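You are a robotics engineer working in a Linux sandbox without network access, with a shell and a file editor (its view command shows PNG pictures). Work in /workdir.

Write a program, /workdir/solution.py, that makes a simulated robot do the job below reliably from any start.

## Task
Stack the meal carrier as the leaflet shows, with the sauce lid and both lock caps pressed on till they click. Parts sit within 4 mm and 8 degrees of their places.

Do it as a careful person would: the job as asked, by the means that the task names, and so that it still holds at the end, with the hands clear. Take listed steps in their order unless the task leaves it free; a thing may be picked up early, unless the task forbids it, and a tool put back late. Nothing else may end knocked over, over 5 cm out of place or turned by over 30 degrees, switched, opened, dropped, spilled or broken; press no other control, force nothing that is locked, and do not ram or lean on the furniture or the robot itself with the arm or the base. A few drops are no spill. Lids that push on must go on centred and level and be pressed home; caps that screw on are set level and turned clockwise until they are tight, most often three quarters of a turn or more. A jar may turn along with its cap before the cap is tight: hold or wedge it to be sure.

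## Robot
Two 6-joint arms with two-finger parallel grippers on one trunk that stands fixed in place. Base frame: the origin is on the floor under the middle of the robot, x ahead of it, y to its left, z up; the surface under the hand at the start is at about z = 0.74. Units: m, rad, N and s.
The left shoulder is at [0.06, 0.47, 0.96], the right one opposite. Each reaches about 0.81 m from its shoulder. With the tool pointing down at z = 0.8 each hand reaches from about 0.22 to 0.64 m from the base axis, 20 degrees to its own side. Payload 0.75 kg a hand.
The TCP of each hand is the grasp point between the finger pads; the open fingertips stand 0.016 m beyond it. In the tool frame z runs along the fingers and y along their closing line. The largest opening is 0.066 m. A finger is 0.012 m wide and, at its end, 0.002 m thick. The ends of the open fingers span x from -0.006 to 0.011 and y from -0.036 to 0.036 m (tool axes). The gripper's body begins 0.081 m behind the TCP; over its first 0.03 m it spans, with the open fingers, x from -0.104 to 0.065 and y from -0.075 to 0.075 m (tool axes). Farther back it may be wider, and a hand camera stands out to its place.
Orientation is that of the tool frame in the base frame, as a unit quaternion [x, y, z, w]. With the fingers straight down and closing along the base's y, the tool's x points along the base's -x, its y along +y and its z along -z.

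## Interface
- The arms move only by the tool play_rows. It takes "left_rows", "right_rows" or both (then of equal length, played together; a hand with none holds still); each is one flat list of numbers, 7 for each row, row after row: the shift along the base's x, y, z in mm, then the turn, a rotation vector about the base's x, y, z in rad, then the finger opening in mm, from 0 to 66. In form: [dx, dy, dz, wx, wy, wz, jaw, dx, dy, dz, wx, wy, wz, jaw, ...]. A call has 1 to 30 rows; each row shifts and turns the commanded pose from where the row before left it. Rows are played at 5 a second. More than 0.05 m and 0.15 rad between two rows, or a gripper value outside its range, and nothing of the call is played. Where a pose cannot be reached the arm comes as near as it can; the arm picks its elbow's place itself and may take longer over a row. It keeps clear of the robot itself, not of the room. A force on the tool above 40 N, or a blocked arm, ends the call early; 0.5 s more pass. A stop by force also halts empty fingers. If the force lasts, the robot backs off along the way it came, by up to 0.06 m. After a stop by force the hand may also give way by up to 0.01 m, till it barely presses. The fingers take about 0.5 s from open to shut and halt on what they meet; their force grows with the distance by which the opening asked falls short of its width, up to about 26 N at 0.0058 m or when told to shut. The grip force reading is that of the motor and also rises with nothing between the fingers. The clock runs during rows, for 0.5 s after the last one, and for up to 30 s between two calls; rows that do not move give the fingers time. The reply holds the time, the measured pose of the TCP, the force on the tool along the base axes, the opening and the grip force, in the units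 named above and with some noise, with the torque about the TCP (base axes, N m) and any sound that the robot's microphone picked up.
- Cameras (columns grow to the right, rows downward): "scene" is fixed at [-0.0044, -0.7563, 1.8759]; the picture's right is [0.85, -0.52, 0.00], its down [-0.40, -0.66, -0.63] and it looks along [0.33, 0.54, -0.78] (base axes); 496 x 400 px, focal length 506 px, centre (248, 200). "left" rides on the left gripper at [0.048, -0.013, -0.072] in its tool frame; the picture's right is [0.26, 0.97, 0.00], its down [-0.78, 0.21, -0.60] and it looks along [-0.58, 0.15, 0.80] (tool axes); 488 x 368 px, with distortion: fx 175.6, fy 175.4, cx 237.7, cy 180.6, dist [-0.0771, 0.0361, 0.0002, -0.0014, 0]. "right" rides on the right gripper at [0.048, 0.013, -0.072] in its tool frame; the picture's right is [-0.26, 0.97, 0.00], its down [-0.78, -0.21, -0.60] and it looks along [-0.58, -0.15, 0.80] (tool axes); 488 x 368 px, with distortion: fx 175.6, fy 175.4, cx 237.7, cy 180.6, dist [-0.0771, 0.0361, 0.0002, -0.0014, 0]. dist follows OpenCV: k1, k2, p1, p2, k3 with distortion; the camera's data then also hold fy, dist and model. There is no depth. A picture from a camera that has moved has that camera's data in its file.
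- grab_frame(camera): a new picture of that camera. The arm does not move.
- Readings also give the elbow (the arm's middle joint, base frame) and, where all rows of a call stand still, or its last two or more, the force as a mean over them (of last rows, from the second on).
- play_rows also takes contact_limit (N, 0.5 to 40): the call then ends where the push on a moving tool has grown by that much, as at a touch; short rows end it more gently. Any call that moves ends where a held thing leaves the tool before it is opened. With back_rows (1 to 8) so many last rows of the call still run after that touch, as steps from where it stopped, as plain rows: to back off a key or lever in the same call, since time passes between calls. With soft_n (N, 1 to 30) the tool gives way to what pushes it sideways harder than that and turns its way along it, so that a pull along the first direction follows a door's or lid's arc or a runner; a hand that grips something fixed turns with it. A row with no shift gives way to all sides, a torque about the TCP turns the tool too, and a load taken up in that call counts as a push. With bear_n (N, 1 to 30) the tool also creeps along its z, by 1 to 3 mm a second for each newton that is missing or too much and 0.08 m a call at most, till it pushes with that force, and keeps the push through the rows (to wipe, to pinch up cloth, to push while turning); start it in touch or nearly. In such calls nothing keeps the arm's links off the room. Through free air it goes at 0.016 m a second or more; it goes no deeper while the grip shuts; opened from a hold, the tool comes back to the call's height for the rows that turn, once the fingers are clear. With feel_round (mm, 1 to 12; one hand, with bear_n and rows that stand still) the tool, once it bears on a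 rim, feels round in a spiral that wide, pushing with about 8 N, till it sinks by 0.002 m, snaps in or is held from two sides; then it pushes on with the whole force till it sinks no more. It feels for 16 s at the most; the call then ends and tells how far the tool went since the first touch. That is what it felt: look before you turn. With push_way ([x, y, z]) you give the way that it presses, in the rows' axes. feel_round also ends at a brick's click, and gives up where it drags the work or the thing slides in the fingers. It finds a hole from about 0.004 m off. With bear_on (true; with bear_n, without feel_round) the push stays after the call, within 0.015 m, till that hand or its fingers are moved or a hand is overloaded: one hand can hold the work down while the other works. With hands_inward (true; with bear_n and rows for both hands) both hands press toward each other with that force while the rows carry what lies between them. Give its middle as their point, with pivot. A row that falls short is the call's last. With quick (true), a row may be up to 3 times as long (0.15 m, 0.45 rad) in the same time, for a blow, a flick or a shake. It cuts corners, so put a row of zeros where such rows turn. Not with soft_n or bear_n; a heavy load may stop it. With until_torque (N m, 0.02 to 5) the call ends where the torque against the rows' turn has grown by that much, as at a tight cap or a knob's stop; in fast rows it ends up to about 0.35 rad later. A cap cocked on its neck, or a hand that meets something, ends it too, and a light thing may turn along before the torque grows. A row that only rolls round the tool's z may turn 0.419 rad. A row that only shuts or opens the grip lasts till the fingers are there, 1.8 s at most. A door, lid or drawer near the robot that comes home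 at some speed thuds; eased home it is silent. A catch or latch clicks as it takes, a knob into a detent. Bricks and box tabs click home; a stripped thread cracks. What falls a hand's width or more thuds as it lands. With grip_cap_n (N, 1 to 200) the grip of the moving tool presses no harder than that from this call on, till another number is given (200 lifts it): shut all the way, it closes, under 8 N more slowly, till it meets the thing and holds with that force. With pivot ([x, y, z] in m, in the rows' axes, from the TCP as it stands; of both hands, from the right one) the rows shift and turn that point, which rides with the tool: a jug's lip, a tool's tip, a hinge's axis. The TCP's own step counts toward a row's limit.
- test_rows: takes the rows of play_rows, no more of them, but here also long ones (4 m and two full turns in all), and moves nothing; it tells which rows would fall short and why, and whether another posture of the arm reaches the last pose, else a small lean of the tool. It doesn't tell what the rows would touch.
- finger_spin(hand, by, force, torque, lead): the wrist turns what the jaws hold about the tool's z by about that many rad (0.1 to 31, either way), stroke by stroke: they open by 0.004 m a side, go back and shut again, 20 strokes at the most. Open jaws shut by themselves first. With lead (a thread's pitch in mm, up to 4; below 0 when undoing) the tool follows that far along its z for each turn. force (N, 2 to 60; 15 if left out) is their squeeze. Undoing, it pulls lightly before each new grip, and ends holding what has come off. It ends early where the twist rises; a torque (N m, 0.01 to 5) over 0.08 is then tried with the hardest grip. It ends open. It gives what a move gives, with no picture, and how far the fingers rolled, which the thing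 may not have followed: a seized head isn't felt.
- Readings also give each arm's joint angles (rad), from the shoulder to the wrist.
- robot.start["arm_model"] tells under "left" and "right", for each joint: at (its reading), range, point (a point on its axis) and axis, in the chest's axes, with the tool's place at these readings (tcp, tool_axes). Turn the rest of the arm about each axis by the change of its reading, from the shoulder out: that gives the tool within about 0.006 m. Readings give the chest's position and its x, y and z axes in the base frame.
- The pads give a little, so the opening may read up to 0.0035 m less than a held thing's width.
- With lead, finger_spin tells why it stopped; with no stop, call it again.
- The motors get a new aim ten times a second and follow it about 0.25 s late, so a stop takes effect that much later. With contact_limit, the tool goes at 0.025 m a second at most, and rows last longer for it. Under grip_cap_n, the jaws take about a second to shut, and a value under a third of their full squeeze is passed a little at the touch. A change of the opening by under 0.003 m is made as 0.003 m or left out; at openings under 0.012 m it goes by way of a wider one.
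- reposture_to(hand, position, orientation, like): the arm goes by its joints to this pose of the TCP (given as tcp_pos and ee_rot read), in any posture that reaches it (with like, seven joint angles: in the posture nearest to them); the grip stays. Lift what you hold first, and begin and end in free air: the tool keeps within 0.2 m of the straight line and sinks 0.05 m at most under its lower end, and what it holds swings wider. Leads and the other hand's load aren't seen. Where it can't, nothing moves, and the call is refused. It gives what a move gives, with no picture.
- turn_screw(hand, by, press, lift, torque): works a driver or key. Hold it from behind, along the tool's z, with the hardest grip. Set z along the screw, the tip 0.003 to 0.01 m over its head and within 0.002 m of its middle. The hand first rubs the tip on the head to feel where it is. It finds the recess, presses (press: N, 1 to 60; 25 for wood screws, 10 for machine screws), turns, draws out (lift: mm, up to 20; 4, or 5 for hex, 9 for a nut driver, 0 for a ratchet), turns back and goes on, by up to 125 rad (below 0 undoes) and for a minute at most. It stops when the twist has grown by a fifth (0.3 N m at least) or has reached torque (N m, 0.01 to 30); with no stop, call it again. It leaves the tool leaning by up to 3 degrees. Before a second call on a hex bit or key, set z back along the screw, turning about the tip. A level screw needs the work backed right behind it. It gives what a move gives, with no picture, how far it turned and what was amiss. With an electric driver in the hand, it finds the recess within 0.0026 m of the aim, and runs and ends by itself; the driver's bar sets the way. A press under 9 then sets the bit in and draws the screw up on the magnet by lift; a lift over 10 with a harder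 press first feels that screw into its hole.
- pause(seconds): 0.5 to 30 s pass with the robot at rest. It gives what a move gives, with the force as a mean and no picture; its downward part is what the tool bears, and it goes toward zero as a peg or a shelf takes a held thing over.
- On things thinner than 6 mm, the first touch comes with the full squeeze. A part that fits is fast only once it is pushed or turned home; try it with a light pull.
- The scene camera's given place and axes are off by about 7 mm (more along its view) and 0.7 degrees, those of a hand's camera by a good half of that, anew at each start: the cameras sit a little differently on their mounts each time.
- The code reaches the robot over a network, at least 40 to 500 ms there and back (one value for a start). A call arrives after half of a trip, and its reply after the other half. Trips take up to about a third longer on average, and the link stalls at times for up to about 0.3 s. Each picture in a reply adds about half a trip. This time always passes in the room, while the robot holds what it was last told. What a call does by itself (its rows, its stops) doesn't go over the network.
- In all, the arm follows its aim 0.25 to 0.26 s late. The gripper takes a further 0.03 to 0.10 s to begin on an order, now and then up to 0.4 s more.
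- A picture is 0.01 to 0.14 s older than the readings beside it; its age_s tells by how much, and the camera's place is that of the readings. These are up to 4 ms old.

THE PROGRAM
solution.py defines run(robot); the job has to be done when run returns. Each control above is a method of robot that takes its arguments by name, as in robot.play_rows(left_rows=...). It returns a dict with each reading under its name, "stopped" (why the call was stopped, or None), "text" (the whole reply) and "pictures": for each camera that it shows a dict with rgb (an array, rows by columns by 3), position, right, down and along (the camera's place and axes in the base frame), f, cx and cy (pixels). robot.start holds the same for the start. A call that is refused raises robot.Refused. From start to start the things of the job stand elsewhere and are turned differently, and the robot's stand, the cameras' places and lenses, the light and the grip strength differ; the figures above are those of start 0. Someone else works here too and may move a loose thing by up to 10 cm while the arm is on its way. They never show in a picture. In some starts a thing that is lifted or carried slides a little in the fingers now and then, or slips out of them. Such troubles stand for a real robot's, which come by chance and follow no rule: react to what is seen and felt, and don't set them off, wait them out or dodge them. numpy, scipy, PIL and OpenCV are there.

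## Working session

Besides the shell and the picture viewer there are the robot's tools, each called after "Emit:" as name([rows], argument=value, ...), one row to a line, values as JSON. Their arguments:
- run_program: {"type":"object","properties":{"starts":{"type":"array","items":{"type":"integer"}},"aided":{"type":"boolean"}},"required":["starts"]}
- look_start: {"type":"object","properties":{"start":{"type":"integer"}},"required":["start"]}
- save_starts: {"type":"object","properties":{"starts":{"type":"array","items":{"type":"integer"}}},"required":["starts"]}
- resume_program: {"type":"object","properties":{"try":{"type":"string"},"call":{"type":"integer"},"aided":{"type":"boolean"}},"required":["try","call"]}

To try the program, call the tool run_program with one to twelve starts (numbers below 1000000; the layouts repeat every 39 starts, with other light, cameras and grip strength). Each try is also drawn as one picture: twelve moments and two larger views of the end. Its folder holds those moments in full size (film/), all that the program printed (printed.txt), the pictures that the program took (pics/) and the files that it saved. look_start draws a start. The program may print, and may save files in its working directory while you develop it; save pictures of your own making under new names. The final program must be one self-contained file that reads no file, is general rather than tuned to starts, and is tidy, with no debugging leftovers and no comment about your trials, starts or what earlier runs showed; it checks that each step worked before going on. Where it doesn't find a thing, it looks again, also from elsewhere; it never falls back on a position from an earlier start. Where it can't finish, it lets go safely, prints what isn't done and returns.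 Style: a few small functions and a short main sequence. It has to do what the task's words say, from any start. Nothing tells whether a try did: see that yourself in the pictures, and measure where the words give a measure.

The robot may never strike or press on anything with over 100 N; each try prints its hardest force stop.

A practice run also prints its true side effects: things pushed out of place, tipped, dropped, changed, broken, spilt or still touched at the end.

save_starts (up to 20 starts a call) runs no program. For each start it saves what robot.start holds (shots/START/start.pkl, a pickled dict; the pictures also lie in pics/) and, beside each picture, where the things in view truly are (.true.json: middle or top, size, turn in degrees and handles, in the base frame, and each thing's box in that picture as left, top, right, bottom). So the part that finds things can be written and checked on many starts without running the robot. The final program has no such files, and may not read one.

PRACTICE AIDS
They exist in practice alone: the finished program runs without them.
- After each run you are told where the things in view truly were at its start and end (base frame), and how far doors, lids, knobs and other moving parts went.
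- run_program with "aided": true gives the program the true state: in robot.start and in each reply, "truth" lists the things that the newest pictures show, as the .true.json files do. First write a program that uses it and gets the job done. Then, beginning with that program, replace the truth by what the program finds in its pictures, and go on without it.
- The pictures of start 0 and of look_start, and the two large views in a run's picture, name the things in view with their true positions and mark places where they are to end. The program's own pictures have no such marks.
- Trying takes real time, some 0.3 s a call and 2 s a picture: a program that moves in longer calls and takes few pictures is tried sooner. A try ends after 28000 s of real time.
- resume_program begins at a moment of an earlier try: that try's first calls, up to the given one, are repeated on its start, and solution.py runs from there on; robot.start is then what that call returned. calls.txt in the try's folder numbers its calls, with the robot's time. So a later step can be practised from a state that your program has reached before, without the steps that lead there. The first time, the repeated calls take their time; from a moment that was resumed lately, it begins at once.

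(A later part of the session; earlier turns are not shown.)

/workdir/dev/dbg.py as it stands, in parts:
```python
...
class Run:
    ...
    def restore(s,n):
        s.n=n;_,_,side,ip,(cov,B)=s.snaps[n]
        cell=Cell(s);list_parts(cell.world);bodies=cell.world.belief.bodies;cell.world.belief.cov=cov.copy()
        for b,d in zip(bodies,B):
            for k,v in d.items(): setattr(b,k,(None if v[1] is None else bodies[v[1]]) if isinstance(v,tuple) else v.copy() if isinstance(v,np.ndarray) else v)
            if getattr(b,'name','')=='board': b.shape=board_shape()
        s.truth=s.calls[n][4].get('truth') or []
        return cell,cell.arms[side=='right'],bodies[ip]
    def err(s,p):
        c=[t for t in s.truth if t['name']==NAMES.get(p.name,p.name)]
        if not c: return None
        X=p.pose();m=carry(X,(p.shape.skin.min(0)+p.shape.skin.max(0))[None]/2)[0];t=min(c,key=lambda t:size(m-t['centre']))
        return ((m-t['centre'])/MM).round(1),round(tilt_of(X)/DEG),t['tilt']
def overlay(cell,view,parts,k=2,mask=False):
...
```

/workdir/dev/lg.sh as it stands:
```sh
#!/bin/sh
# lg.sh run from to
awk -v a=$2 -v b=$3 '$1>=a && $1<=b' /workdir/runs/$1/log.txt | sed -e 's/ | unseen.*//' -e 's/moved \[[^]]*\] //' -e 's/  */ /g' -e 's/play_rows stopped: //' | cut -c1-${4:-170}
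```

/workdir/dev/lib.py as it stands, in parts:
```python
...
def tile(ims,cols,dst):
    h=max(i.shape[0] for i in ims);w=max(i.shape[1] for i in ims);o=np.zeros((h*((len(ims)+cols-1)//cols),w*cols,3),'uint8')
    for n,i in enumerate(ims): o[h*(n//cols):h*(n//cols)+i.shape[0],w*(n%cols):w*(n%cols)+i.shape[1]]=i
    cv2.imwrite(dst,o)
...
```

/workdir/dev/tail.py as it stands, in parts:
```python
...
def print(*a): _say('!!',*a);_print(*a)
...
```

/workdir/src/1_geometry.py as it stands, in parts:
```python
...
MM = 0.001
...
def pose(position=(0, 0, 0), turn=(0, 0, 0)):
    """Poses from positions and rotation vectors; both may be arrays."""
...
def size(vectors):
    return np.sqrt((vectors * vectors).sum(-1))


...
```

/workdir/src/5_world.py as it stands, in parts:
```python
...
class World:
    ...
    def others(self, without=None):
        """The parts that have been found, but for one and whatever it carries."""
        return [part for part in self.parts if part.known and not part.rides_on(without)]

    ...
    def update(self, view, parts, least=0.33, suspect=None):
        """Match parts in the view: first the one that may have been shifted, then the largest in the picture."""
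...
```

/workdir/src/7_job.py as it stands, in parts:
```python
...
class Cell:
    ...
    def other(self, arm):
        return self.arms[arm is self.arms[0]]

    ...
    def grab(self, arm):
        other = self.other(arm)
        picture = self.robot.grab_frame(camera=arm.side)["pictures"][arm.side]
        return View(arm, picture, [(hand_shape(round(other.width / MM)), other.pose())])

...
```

```bash
cd /workdir; dev/lg.sh 025_start0 305 375 190; echo ....; dev/lg.sh 025_start0 440 520 190
```

```text
 305 627.0 press 7 [-0.3 -0.8 0.8] [0.1 -0.1 0.4]
 306 629.2 press 10 [-0.2 -0.5 2.3] [-0.1 0.2 0.3]
 307 631.6 * None heard: snap 
 307 631.6 press 13 [0.3 -0.3 3.5] [0.0 0.1 0.3]
 308 633.8 press 0 [-0.6 -0.4 2.3] [0.1 0.1 0.3]
 308 633.8 release
 311 637.2 look r q0.53 w66 sauce lid err[-5.5 -6.4 2.1] y0.0 t1/0 true[321 13] foot827
 312 637.2 look l q0.58 w66 sauce lid err[-5.3 -5.9 1.5] y0.0 t1/0 true[321 13] foot827
 312 637.2 STACK lid
 312 637.2 pick lid right tilt 25
 315 647.5 look r q0.55 w170 lid err[-6.5 -7.0 -0.0] y0.0 t0/0 true[312 -123] foot740
 317 651.1 look r q0.56 w163 lid err[-6.5 -6.9 0.1] y0.0 t0/0 true[312 -123] foot740
 319 654.3 look r q0.63 w154 lid err[-6.6 -6.8 0.1] y0.0 t0/0 true[312 -123] foot740
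 321 657.8 home [0.4 -0.6 0.1] [-0.0 -0.1 -0.1]
 322 659.5 width 17.5
 324 661.6 look r q0.66 w115 lid err[-6.7 -6.0 1.2] y0.0 t1/0 true[313 -124] foot779
 325 665.4 * stopped in row 5 (right hand): the held thing left the tool; the commanded pose is now the measured one heard: thud 
 325 665.4 !! lid: it slipped out of the fingers
 327 668.8 find lid
 331 677.8 search lid 0.65 [315 -117 740]
 331 677.8 STACK lid
 331 677.8 pick lid right tilt 25
 333 685.6 look r q0.55 w174 lid err[-5.7 -6.4 -0.1] y0.0 t0/0 true[320 -111] foot740
 335 689.2 look r q0.56 w163 lid err[-5.9 -6.4 0.1] y0.0 t0/0 true[320 -111] foot740
 337 692.3 look r q0.64 w155 lid err[-6.1 -6.4 0.1] y0.0 t0/0 true[320 -111] foot740
 340 697.0 home [-0.6 0.2 1.4] [-0.3 -0.2 0.0]
 341 698.7 width 17.5
 343 702.4 look r q0.72 w116 lid err[-6.6 -5.8 0.5] y0.0 t1/0 true[318 -112] foot861 | q0.64 yellow pot err[-4.4 -5.4 0.8] y-0.9 t0/0 true[320 13] foot802
 345 707.2 look r q0.65 w116 lid err[-3.2 -5.3 1.6] y0.0 t1/2 true[318 12] foot942
 347 712.9 look l unseen lid err[-3.2 -5.3 2.6] y0.0 t1/2 true[318 12] foot940 | q0.51 yellow pot err[-4.3 -5.6 0.8] y-1.1 t0/0 true[320 13] foot802
 350 719.5 look r q0.62 w116 lid err[-4.4 -5.7 0.2] y0.0 t0/1 true[317 13] foot861 | q0.67 yellow pot err[-4.2 -5.7 0.8] y-1.0 t0/0 true[320 13] foot802
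 351 719.5 look l q0.45 w158 lid err[-4.1 -5.2 2.1] y0.0 t0/1 true[317 12] foot860 | q0.40 yellow pot err[-3.8 -6.1 0.8] y-1.0 t0/0 true[320 13] foot802
 358 730.4 home [-0.9 0.1 -1.1] [-0.4 0.4 0.0]
 360 735.2 press 2 [1.6 -0.4 -0.5] [-0.2 -0.2 -0.1]
 361 735.2 look r q0.60 w115 lid err[-4.0 -6.0 -0.0] y0.0 t2/0 true[319 13] foot843 | q0.64 yellow pot err[-4.2 -6.3 0.8] y-0.7 t0/0 true[320 13] foot802
 362 735.2 look l q0.36 w162 lid err[-3.6 -7.1 0.6] y0.0 t2/0 true[319 13] foot843 | q0.35 yellow pot err[-3.8 -7.2 0.8] y-0.7 t0/0 true[320 13] foot802
 363 739.2 press 0 [-0.5 -2.1 -0.5] [0.0 -0.5 0.4]
 363 739.2 release
 366 742.8 look r q0.54 w167 lid err[-3.3 -7.3 0.3] y0.0 t0/0 true[319 14] foot843 | q0.47 yellow pot err[-3.8 -7.9 0.8] y-0.6 t0/0 true[320 14] foot802
 367 742.8 look l q0.55 w176 lid err[-2.9 -5.9 3.6] y0.0 t1/0 true[319 14] foot843 | q0.33 yellow pot err[-3.7 -8.0 0.8] y-0.6 t0/0 true[320 14] foot802
 367 742.8 STACK red pot
 367 742.8 pick red pot left tilt 0
 370 752.8 look l q0.55 w184 red pot err[-0.0 -6.2 0.1] y-0.9 t0/0 true[518 421] foot740
 372 757.1 look l q0.61 w140 red pot err[-0.1 -6.5 0.1] y-1.0 t0/0 true[518 421] foot740
 374 760.2 look l q0.58 w91 red pot err[-0.1 -6.4 0.1] y-1.0 t0/0 true[518 421] foot740
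 375 762.3 home [0.2 0.2 0.3] [0.1 -0.3 0.0]
....
 440 872.1 look r q0.64 w172 lid err[-5.4 -6.0 0.3] y0.0 t0/0 true[320 12] foot900 | q0.54 red pot err[-5.7 -5.5 0.8] y-0.6 t0/0 true[320 12] foot859
 441 872.1 look l q0.64 w184 lid err[-5.9 -5.9 0.6] y0.0 t0/0 true[320 12] foot900 | q0.36 red pot err[-5.8 -5.5 0.8] y-0.6 t0/0 true[320 12] foot859
 441 872.1 STACK handle
 441 872.1 pick handle left tilt 15
 444 882.2 look l q0.44 w157 handle err[-0.6 -5.5 -0.1] y-0.6 t0/0 true[386 376] foot740
 446 886.2 look l q0.50 w167 handle err[-1.0 -5.2 -0.1] y-0.6 t0/0 true[386 376] foot740
 448 889.3 look l q0.52 w159 handle err[-1.6 -4.8 -0.0] y-0.6 t0/0 true[386 376] foot740
 449 891.4 home [0.6 0.9 0.1] [-0.2 -0.4 0.1]
 450 893.1 width 16.8
 452 895.2 look l q0.52 w121 handle err[-1.4 -4.8 -0.3] y-0.9 t0/0 true[385 376] foot780
 454 900.9 look l q0.56 w121 handle err[-4.4 -5.4 1.0] y-0.8 t1/0 true[317 15] foot955
 456 906.4 look r q0.53 w151 handle err[-5.0 -5.7 0.9] y-0.6 t1/1 true[317 15] foot955 | q0.58 frame err[-6.2 -6.3 -0.2] y-0.4 t0/0 true[320 13] foot740
 459 910.3 look l q0.55 w121 handle err[-4.4 -6.2 1.3] y-0.8 t1/0 true[320 14] foot944
 460 910.3 look r q0.56 w153 handle err[-5.1 -5.9 1.7] y-0.5 t0/0 true[320 14] foot943 | q0.56 frame err[-5.9 -6.0 -0.2] y-0.5 t0/0 true[320 13] foot740
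 467 921.2 home [-0.3 -0.2 -0.5] [0.5 0.3 -0.2]
 469 925.8 press 2 [0.0 0.3 -1.1] [0.2 -0.3 -0.2]
 470 925.8 look l q0.59 w111 handle err[-4.2 -5.2 0.9] y-0.5 t2/0 true[320 12] foot916 | q0.60 frame err[-5.8 -5.9 -0.2] y-0.5 t0/0 true[320 13] foot740
 471 925.8 look r q0.27 w135 handle err[-4.1 -4.7 0.9] y-0.6 t2/0 true[320 12] foot916 | q0.48 frame err[-5.8 -5.1 -0.2] y-0.6 t0/0 true[320 13] foot740
 472 930.3 press 0 [-1.2 -0.7 -0.8] [0.2 -0.1 -0.1]
 472 930.3 release
 475 933.7 look l q0.55 w152 handle err[-4.9 -4.7 0.3] y-0.4 t0/0 true[319 13] foot916 | q0.45 frame err[-5.8 -5.1 -0.2] y-0.5 t0/0 true[320 13] foot740
 476 933.7 look r q0.48 w142 handle err[-2.6 -0.8 0.5] y0.8 t3/0 true[319 13] foot916 | q0.46 frame err[-5.8 -5.0 -0.2] y-0.6 t0/0 true[320 13] foot740
 476 933.7 !! handle: it does not sit right
 476 933.7 find handle
 481 951.3 search handle 0.41 [314 8 916]
 481 951.3 STACK handle
 481 951.3 pick handle left tilt 15
 483 958.3 look l q0.51 w114 handle err[-4.2 -5.1 0.9] y-0.7 t1/0 true[319 13] foot916 | q0.41 frame err[-4.7 -5.5 -0.2] y-0.6 t0/0 true[320 13] foot740
 485 961.9 look l q0.52 w90 handle err[-4.4 -5.0 1.1] y-0.6 t0/0 true[319 13] foot916 | q0.58 frame err[-4.7 -5.5 -0.2] y-0.6 t0/0 true[320 13] foot740
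 487 965.1 look l q0.64 w66 handle err[-4.4 -5.0 1.2] y-0.5 t0/0 true[319 13] foot916
 488 967.2 home [0.4 0.3 -0.1] [-0.0 -0.4 -0.0]
 489 968.8 width 17.0
 491 970.9 look l q0.76 w29 handle err[-4.3 -4.7 1.9] y-0.9 t1/1 true[319 13] foot954
 493 973.1 look l q0.76 w29 handle err[-4.7 -4.8 2.2] y-0.6 t1/1 true[321 13] foot955
 495 978.0 look r q0.57 w159 handle err[-3.8 -4.9 1.4] y-0.5 t0/1 true[321 13] foot956 | q0.58 frame err[-4.7 -5.6 -0.2] y-0.4 t0/0 true[320 13] foot740
 498 981.5 look l q0.64 w31 handle err[-4.0 -5.4 1.2] y-0.2 t1/0 true[318 14] foot944
 499 981.5 look r q0.58 w161 handle err[-4.4 -5.5 1.1] y-0.3 t0/0 true[318 14] foot944 | q0.61 frame err[-5.0 -6.0 -0.2] y-0.3 t0/0 true[320 13] foot740
 502 987.0 home [-0.1 -0.2 -0.5] [0.4 0.3 0.1]
 504 992.1 press 2 [0.8 1.5 -0.5] [0.5 -0.1 0.1]
 505 992.1 look l q0.65 w31 handle err[-5.1 -4.8 -0.0] y-0.5 t2/2 true[320 11] foot916
 506 992.1 look r q0.49 w108 handle err[-5.9 -5.3 1.0] y-0.4 t2/2 true[320 11] foot916 | q0.51 frame err[-5.9 -6.8 -0.2] y-0.4 t0/0 true[320 13] foot740
 507 996.1 press 0 [-0.4 0.9 -0.8] [-0.2 -0.2 -0.0]
 507 996.1 release
 510 999.5 look l q0.52 w106 handle err[-5.8 -6.5 0.4] y-0.4 t0/0 true[320 13] foot916 | q0.31 frame err[-5.9 -5.7 -0.2] y-0.4 t0/0 true[320 12] foot740
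 511 999.5 look r q0.54 w123 handle err[-6.1 -6.5 0.6] y-0.3 t0/0 true[320 13] foot916 | q0.50 frame err[-6.1 -5.9 -0.2] y-0.4 t0/0 true[320 12] foot740
 511 999.5 STACK lock cap
 511 999.5 pick lock cap right tilt 15
 514 1009.2 look r q0.74 w44 lock cap err[-4.5 -8.1 0.4] y0.0 t0/0 true[481 -113] foot740
 516 1012.6 look r q0.79 w54 lock cap err[-4.2 -8.0 0.4] y0.0 t0/0 true[481 -113] foot740
 518 1015.6 look r q0.80 w58 lock cap err[-4.1 -8.2 0.4] y0.0 t0/0 true[481 -113] foot740
 520 1018.9 home [-0.0 -0.8 -1.1] [-0.6 -0.0 0.1]
```

```bash
cd /workdir; dev/lg.sh 025_start1 400 480 190
```

```text
 400 762.0 look l q0.57 w93 handle err[-0.1 0.7 0.3] y-0.3 t2/1 true[390 486] foot780
 403 771.2 look l q0.67 w93 handle err[3.6 0.1 0.9] y-0.4 t0/2 true[301 -3] foot954
 405 776.4 look r q0.49 w153 handle err[3.7 -0.1 -0.4] y-0.1 t1/2 true[301 -3] foot955 | q0.49 frame err[1.5 -4.0 -0.1] y-0.2 t0/0 true[305 0] foot740
 408 779.5 look l q0.65 w93 handle err[3.9 -0.2 -0.0] y-0.3 t1/1 true[303 -4] foot944
 409 779.5 look r q0.53 w153 handle err[3.7 0.0 0.2] y-0.1 t0/1 true[303 -4] foot944 | q0.49 frame err[1.8 -3.6 -0.1] y-0.4 t0/0 true[305 0] foot740
 410 782.2 home [-0.2 -0.1 0.3] [-0.2 0.1 -0.0]
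 412 787.1 press 2 [2.2 3.6 -9.1] [1.0 0.5 1.1]
 413 787.1 look l q0.37 w87 handle err[6.9 -0.2 -0.7] y2.0 t5/12 true[302 -6] foot912
 414 787.1 look r q0.33 w148 handle err[7.5 0.6 -0.8] y2.1 t6/12 true[302 -6] foot912 | q0.46 frame err[2.5 -2.6 -0.1] y-0.8 t0/0 true[305 0] foot740
 416 791.7 look l q0.47 w73 handle err[7.0 0.8 -0.0] y1.0 t1/8 true[300 -4] foot937
 417 791.7 look r q0.26 w155 handle err[7.2 1.2 -1.2] y1.0 t1/8 true[300 -4] foot937 | q0.45 frame err[2.7 -2.1 -0.1] y-0.9 t0/0 true[305 0] foot740
 424 801.5 home [0.1 -0.1 0.1] [-0.2 -0.2 -0.1]
 426 806.5 press 2 [-2.7 -0.4 -3.0] [0.5 0.5 -1.3]
 427 806.5 look l q0.49 w71 handle err[6.4 -1.6 -1.4] y1.1 t0/8 true[304 -2] foot914 | q0.39 frame err[2.6 -1.2 -0.1] y-1.4 t0/0 true[305 0] foot740
 428 806.5 look r q0.16 w133 handle err[6.7 -1.1 -0.4] y1.1 t0/8 true[304 -2] foot914 | q0.36 frame err[2.9 -0.7 -0.1] y-1.1 t0/0 true[305 0] foot740
 429 810.3 press 0 [-3.9 1.4 0.4] [0.4 0.3 -1.3]
 429 810.3 release
 432 813.4 look l q0.62 w150 handle err[3.1 -1.0 0.5] y-0.1 t0/0 true[305 0] foot916 | q0.47 frame err[2.9 -0.8 -0.1] y-0.7 t0/0 true[305 0] foot740
 433 813.4 look r q0.48 w139 handle err[5.4 4.4 -0.2] y-0.4 t3/0 true[305 0] foot916 | q0.37 frame err[2.8 -0.7 -0.1] y-0.7 t0/0 true[305 0] foot740
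 433 813.4 !! handle: it does not sit right
 433 813.4 find handle
 438 830.3 search handle 0.36 [311 1 916]
 438 830.3 STACK handle
 438 830.3 pick handle right tilt 15
 440 836.7 look r q0.60 w105 handle err[2.0 -1.5 1.2] y-0.3 t1/0 true[305 0] foot916 | q0.41 frame err[3.4 -0.9 -0.1] y-0.4 t0/0 true[305 0] foot740
 442 840.1 look r q0.70 w71 handle err[2.0 -1.5 1.5] y-0.4 t1/0 true[305 0] foot916
 444 843.1 look r q0.74 w66 handle err[2.0 -1.5 1.6] y-0.4 t0/0 true[305 0] foot916
 445 845.1 home [0.2 0.3 -0.4] [0.2 -0.3 0.1]
 446 846.7 width 16.8
 448 848.7 look r q0.78 w28 handle err[2.6 -2.6 1.8] y0.2 t1/0 true[304 0] foot953
 450 850.6 look r q0.79 w28 handle err[3.0 -2.0 2.1] y-0.4 t1/2 true[307 3] foot962
 452 855.0 look l q0.54 w158 handle err[3.6 -2.0 0.5] y-0.6 t1/2 true[307 3] foot963 | q0.59 frame err[3.2 -1.0 -0.1] y-0.3 t0/0 true[305 0] foot740
 455 858.5 look r q0.75 w29 handle err[3.0 -2.2 1.7] y-0.1 t0/1 true[305 1] foot947
 456 858.5 look l q0.53 w159 handle err[2.8 -1.8 0.3] y-0.3 t0/1 true[305 1] foot947 | q0.69 frame err[2.7 -0.6 -0.1] y-0.1 t0/0 true[305 0] foot740
 463 868.3 home [-1.2 -1.7 -0.7] [-1.1 0.3 0.0]
 465 873.4 press 2 [-0.2 0.1 0.3] [-0.2 0.1 -0.1]
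 466 873.4 look r q0.88 w29 handle err[3.2 -2.0 1.7] y-0.1 t1/1 true[305 1] foot916
 467 873.4 look l q0.50 w105 handle err[2.5 -0.9 0.6] y-0.1 t1/1 true[305 1] foot916 | q0.55 frame err[1.5 0.5 -0.1] y0.1 t0/0 true[305 0] foot740
 468 877.0 press 0 [-0.8 -0.3 -0.4] [0.0 0.2 0.3]
 468 877.0 release
 471 880.3 look r q0.55 w85 handle err[1.8 -0.5 0.5] y-0.1 t0/0 true[305 1] foot916 | q0.42 frame err[1.5 0.5 -0.1] y0.0 t0/0 true[305 0] foot740
 472 880.3 look l q0.54 w113 handle err[1.8 -0.3 0.5] y-0.0 t0/0 true[305 1] foot916 | q0.56 frame err[1.3 0.6 -0.1] y0.0 t0/0 true[305 0] foot740
 472 880.3 STACK lock cap
 472 880.3 pick lock cap right tilt 15
 475 889.1 look r q0.58 w47 lock cap err[3.1 -3.1 0.4] y0.0 t0/0 true[557 -272] foot749
 477 892.4 look r q0.62 w58 lock cap err[3.2 -3.1 0.3] y0.0 t0/0 true[557 -272] foot749
 479 895.4 look r q0.67 w60 lock cap err[3.1 -3.1 0.2] y0.0 t0/0 true[557 -272] foot749
```

```bash
cd /workdir; dev/lg.sh 025_start1 365 400 190; cat dev/dbg.py; python dev/dbg.py 025_start1:405,409,433 025_start0:476
```

```text
 365 700.5 home [-0.4 0.1 -0.7] [0.0 -0.1 0.1]
 366 702.1 width 17.4
 368 704.1 look r q0.63 w104 lid err[2.1 -3.5 0.3] y0.0 t1/0 true[398 -349] foot779
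 370 712.0 look r q0.69 w104 lid err[3.1 -2.7 2.8] y0.0 t1/1 true[298 -4] foot941
 372 717.3 look l q0.49 w95 lid err[1.6 -2.6 1.9] y0.0 t0/1 true[298 -4] foot939 | q0.48 red pot err[0.2 -4.2 0.9] y0.0 t0/0 true[306 0] foot859
 375 721.4 look r q0.70 w104 lid err[2.1 -3.2 -0.1] y0.0 t1/1 true[304 -1] foot920
 376 721.4 look l q0.56 w151 lid err[2.2 -3.5 1.2] y0.0 t0/1 true[304 -1] foot920 | q0.47 red pot err[0.7 -4.2 0.9] y-0.2 t0/0 true[306 0] foot859
 380 727.6 home [0.3 0.2 0.2] [-0.2 0.0 0.3]
 382 732.2 press 2 [0.1 0.3 -1.4] [-0.2 -0.2 0.1]
 383 732.2 look r q0.70 w105 lid err[2.4 -3.3 0.6] y0.0 t1/1 true[305 -1] foot900 | q0.70 red pot err[1.1 -4.4 1.0] y-0.6 t0/0 true[305 0] foot859
 384 732.2 look l q0.56 w151 lid err[2.2 -3.7 1.6] y0.0 t1/0 true[305 -1] foot900 | q0.32 red pot err[1.5 -3.9 1.0] y-0.4 t0/0 true[305 -1] foot859
 385 735.9 press 0 [-0.5 -0.3 -1.0] [-0.0 0.2 -0.3]
 385 735.9 release
 388 739.0 look r q0.62 w170 lid err[1.7 -4.4 0.4] y0.0 t0/0 true[305 -1] foot900 | q0.54 red pot err[1.8 -3.9 1.0] y-0.3 t0/0 true[305 -1] foot859
 389 739.0 look l q0.60 w187 lid err[1.7 -4.8 1.4] y0.0 t0/0 true[305 -1] foot900 | q0.36 red pot err[2.0 -4.3 1.2] y-0.4 t0/0 true[305 -1] foot859
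 389 739.0 STACK handle
 389 739.0 pick handle left tilt 15
 392 749.8 look l q0.49 w156 handle err[0.8 2.7 0.1] y-0.4 t0/0 true[390 484] foot740
 394 753.7 look l q0.55 w165 handle err[0.2 2.4 0.2] y-0.4 t0/0 true[390 484] foot740
 396 756.5 look l q0.62 w158 handle err[-0.3 1.8 0.2] y-0.5 t0/0 true[390 484] foot740
 397 758.4 home [-0.1 0.4 -0.1] [0.1 -0.4 0.0]
 398 759.9 width 16.8
 400 762.0 look l q0.57 w93 handle err[-0.1 0.7 0.3] y-0.3 t2/1 true[390 486] foot780
"""restore a logged look and redo it offline"""
from lib import *
NAMES={'blue pot':'blue carrier pot','yellow pot':'yellow carrier pot','red pot':'red carrier pot','lid':'carrier lid','frame':'carrier frame','handle':'carrier handle','leaflet':'meal carrier leaflet','board':'drying board','divider':'pot divider'}
class Run:
    def __init__(s,name):
        s.dir='/workdir/runs/'+name;s.L=pickle.load(open(s.dir+'/log.pkl','rb'))
        s.calls={e[1]:e for e in s.L if e[0]=='call'};s.snaps={e[1]:e for e in s.L if e[0]=='snap'}
        s.files=dict(zip([n for n,e in s.calls.items() if e[4].get('pictures')],[f for f in sorted(glob.glob(s.dir+'/pics/*.png'),key=lambda f:int(os.path.basename(f).split('_')[0])) if '/000_' not in f]))
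        s.start=next(e[4] for e in s.L if e[0]=='call' and 'clock' in e[4])
    def picture(s,n):
        (side,p),=s.calls[n][4]['pictures'].items()
        return side,dict(p,rgb=cv2.imread(s.files[n])[...,::-1])
    def grab_frame(s,camera): return {'pictures':{camera:s.picture(s.n)[1]}}
    def restore(s,n):
        s.n=n;_,_,side,ip,(cov,B)=s.snaps[n]
        cell=Cell(s);list_parts(cell.world);bodies=cell.world.belief.bodies;cell.world.belief.cov=cov.copy()
        for b,d in zip(bodies,B):
            for k,v in d.items(): setattr(b,k,(None if v[1] is None else bodies[v[1]]) if isinstance(v,tuple) else v.copy() if isinstance(v,np.ndarray) else v)
            if getattr(b,'name','')=='board': b.shape=board_shape()
        s.truth=s.calls[n][4].get('truth') or []
        return cell,cell.arms[side=='right'],bodies[ip]
    def err(s,p):
        c=[t for t in s.truth if t['name']==NAMES.get(p.name,p.name)]
        if not c: return None
        X=p.pose();m=carry(X,(p.shape.skin.min(0)+p.shape.skin.max(0))[None]/2)[0];t=min(c,key=lambda t:size(m-t['centre']))
        return ((m-t['centre'])/MM).round(1),round(tilt_of(X)/DEG),t['tilt']
def overlay(cell,view,parts,k=2,mask=False):
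    im=canvas(view,k,mask)
    for p in parts:
        T=p.pose();e,sp=view.visible(p.shape,T,cell.world.screens()+view.screens)
        if len(e)<3: continue
        rel=inv(view.pose)@T;_,px,nr,w=view.trace(e,rel);off,cl=view.nearest_edges(px,nr,1.5);sup=cl/(1+(off/.83)**2)**2
        for P,u in zip(px,sup): cv2.circle(im,tuple(int(round(x)) for x in (P+.5)*k-.5),1,(0,255,0) if u>.5 else (0,255,255) if u>.2 else (0,0,255),-1)
        if len(sp):
            for P,u in zip(view.pixels(carry(rel,sp[:,:3])),view.colour_match(sp,rel)): cv2.drawMarker(im,tuple(int(round(x)) for x in (P+.5)*k-.5),(255,255,0) if u>.3 else (255,0,255),0,5)
    return im
def redo(run,n,k=2,crop=True,size_=(480,360)):
    cell,arm,part=run.restore(n);view=cell.grab(arm);cell.grab=lambda a:view;q=cell.look(arm,part)
    print(run.dir[-10:],n,part.name,q,run.err(part))
    im=overlay(cell,view,[part],k);raw=canvas(view,k,False)
    if crop:
        px=view.pixels(carry(inv(view.pose),part.skin()[::10]))*k;c=((px.min(0)+px.max(0))/2);w,h=size_
        x=int(np.clip(c[0]-w/2,0,im.shape[1]-w));y=int(np.clip(c[1]-h/2,0,im.shape[0]-h));im=im[y:y+h,x:x+w];raw=raw[y:y+h,x:x+w]
    cv2.putText(im,'%s %d'%(run.dir.split('start')[1],n),(4,14),0,.5,(255,255,255),1)
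    return raw,im
if __name__=='__main__':
    ims=[]
    for a in sys.argv[1:]:
        r,ns=a.split(':');R=Run(r)
        for n in ns.split(','): ims.append(redo(R,int(n))[1])
    tile(ims,3,'/workdir/v/dbg.png')
025_start1 405 handle 0.4930717741818653 (array([ 3.7,  0.1, -0.6]), 1, 2)
025_start1 409 handle 0.5253135872455384 (array([3.7, 0. , 0.2]), 0, 1)
025_start1 433 handle 0.4137588561720537 (array([ 3.1, -0.2,  1.3]), 0, 0)
025_start0 476 handle 0.25171157139676276 (array([-4.9, -4.5,  0.3]), 0, 0)
```

View /workdir/v/dbg.png

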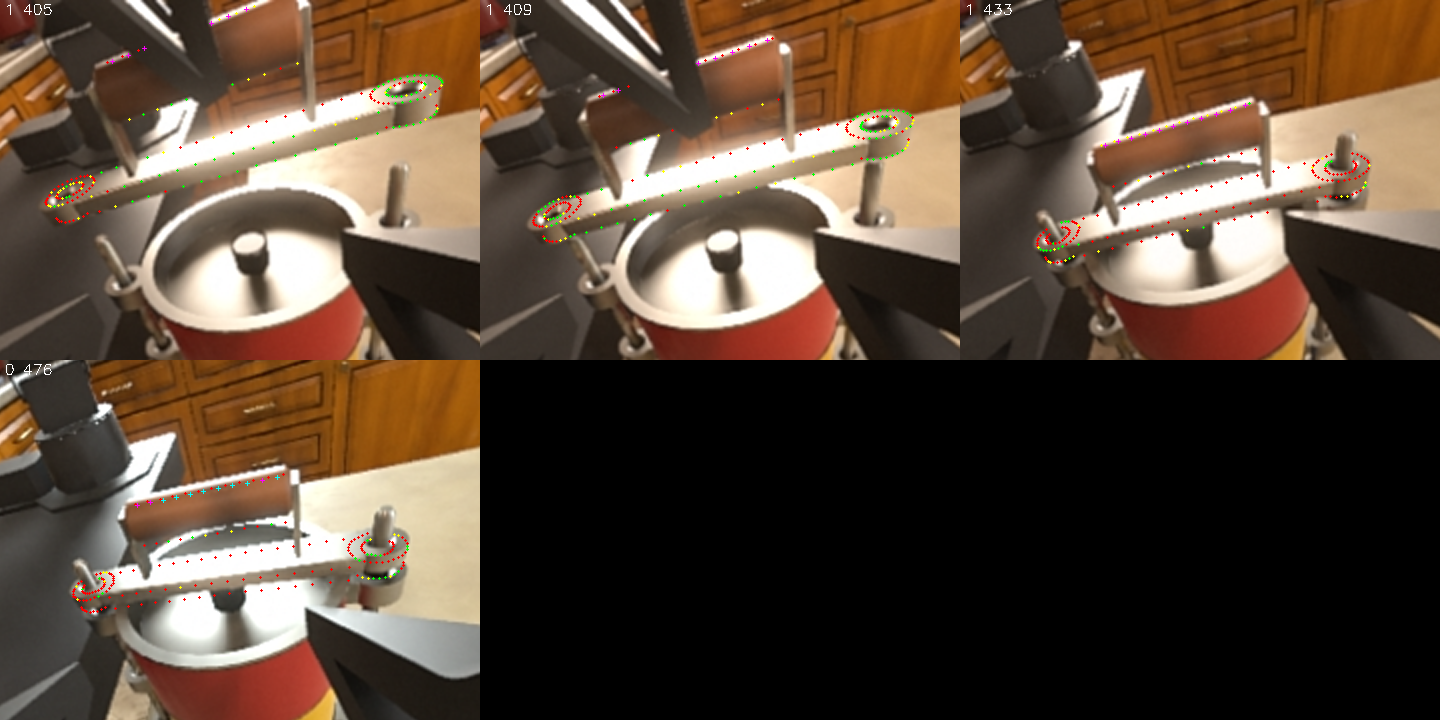

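```bash
cd /workdir; cat > dev/dbg2.py <<'E'
"""overlay of all near parts, with per-part matches"""
from dbg import *
ims=[]
for a in sys.argv[1:]:
    r,ns=a.split(':');R=Run(r)
    for n in ns.split(','):
        n=int(n);cell,arm,part=R.restore(n);view=cell.grab(arm)
        near=[o for o in cell.world.others() if size(o.pose()[:2,3]-part.pose()[:2,3])<.2]
        ms=cell.world.update(view,near,suspect=None if part is cell.other(arm).held else part)
        print(r,n,arm.side,[(p.name,'%.2f'%m.quality,int(m.weight),(m.step[3:]/MM).round(1).tolist(),R.err(p) and R.err(p)[0].tolist()) for p,m in ms.items() if m])
        im=overlay(cell,view,[p for p,m in ms.items() if m],2);cv2.putText(im,'%s %d'%(r,n),(4,14),0,.5,(255,255,255),1);ims.append(im)
tile(ims,min(2,len(ims)),'/workdir/v/dbg.png')
E
python dev/dbg2.py 025_start1:400,403,405,408
```

```text
025_start1 400 left [('handle', '0.57', 92, [0.7, 0.4, -0.5], [-0.1, 0.7, 0.3])]
025_start1 403 left [('handle', '0.67', 92, [0.2, 0.1, -0.1], [2.9, 0.0, 0.6]), ('red pot', '0.51', 14, [-1.2, -2.3, 0.2], [2.0, -4.5, 1.2]), ('lid', '0.25', 81, [-1.2, 0.7, 1.3], [1.7, -4.9, 1.3])]
025_start1 405 right [('blue pot', '0.57', 88, [0.2, 1.8, 1.7], [1.0, -4.3, 1.2]), ('yellow pot', '0.55', 67, [-0.1, -0.1, -0.1], [1.1, -4.4, 0.8]), ('red pot', '0.56', 62, [0.2, 0.2, -0.1], [1.9, -4.1, 1.1]), ('frame', '0.49', 143, [-0.2, -0.5, -0.3], [1.5, -4.0, -0.1]), ('handle', '0.49', 152, [0.4, -0.1, -0.9], [3.8, 0.2, -0.6]), ('lid', '0.57', 30, [-0.1, 0.0, 0.0], [1.4, -4.8, 1.1]), ('lid', '0.60', 27, [-0.1, 0.0, -0.1], [1.8, -4.5, 1.7]), ('lid', '0.59', 160, [0.1, -0.2, -1.0], [1.6, -4.6, 1.1])]
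025_start1 408 left [('handle', '0.65', 92, [0.1, 0.2, 0.3], [3.9, -0.2, -0.0]), ('red pot', '0.57', 15, [-0.3, -1.0, 0.1], [1.9, -4.3, 1.1]), ('lid', '0.18', 81, [0.1, 2.2, -0.0], [1.6, -4.8, 1.1])]
```

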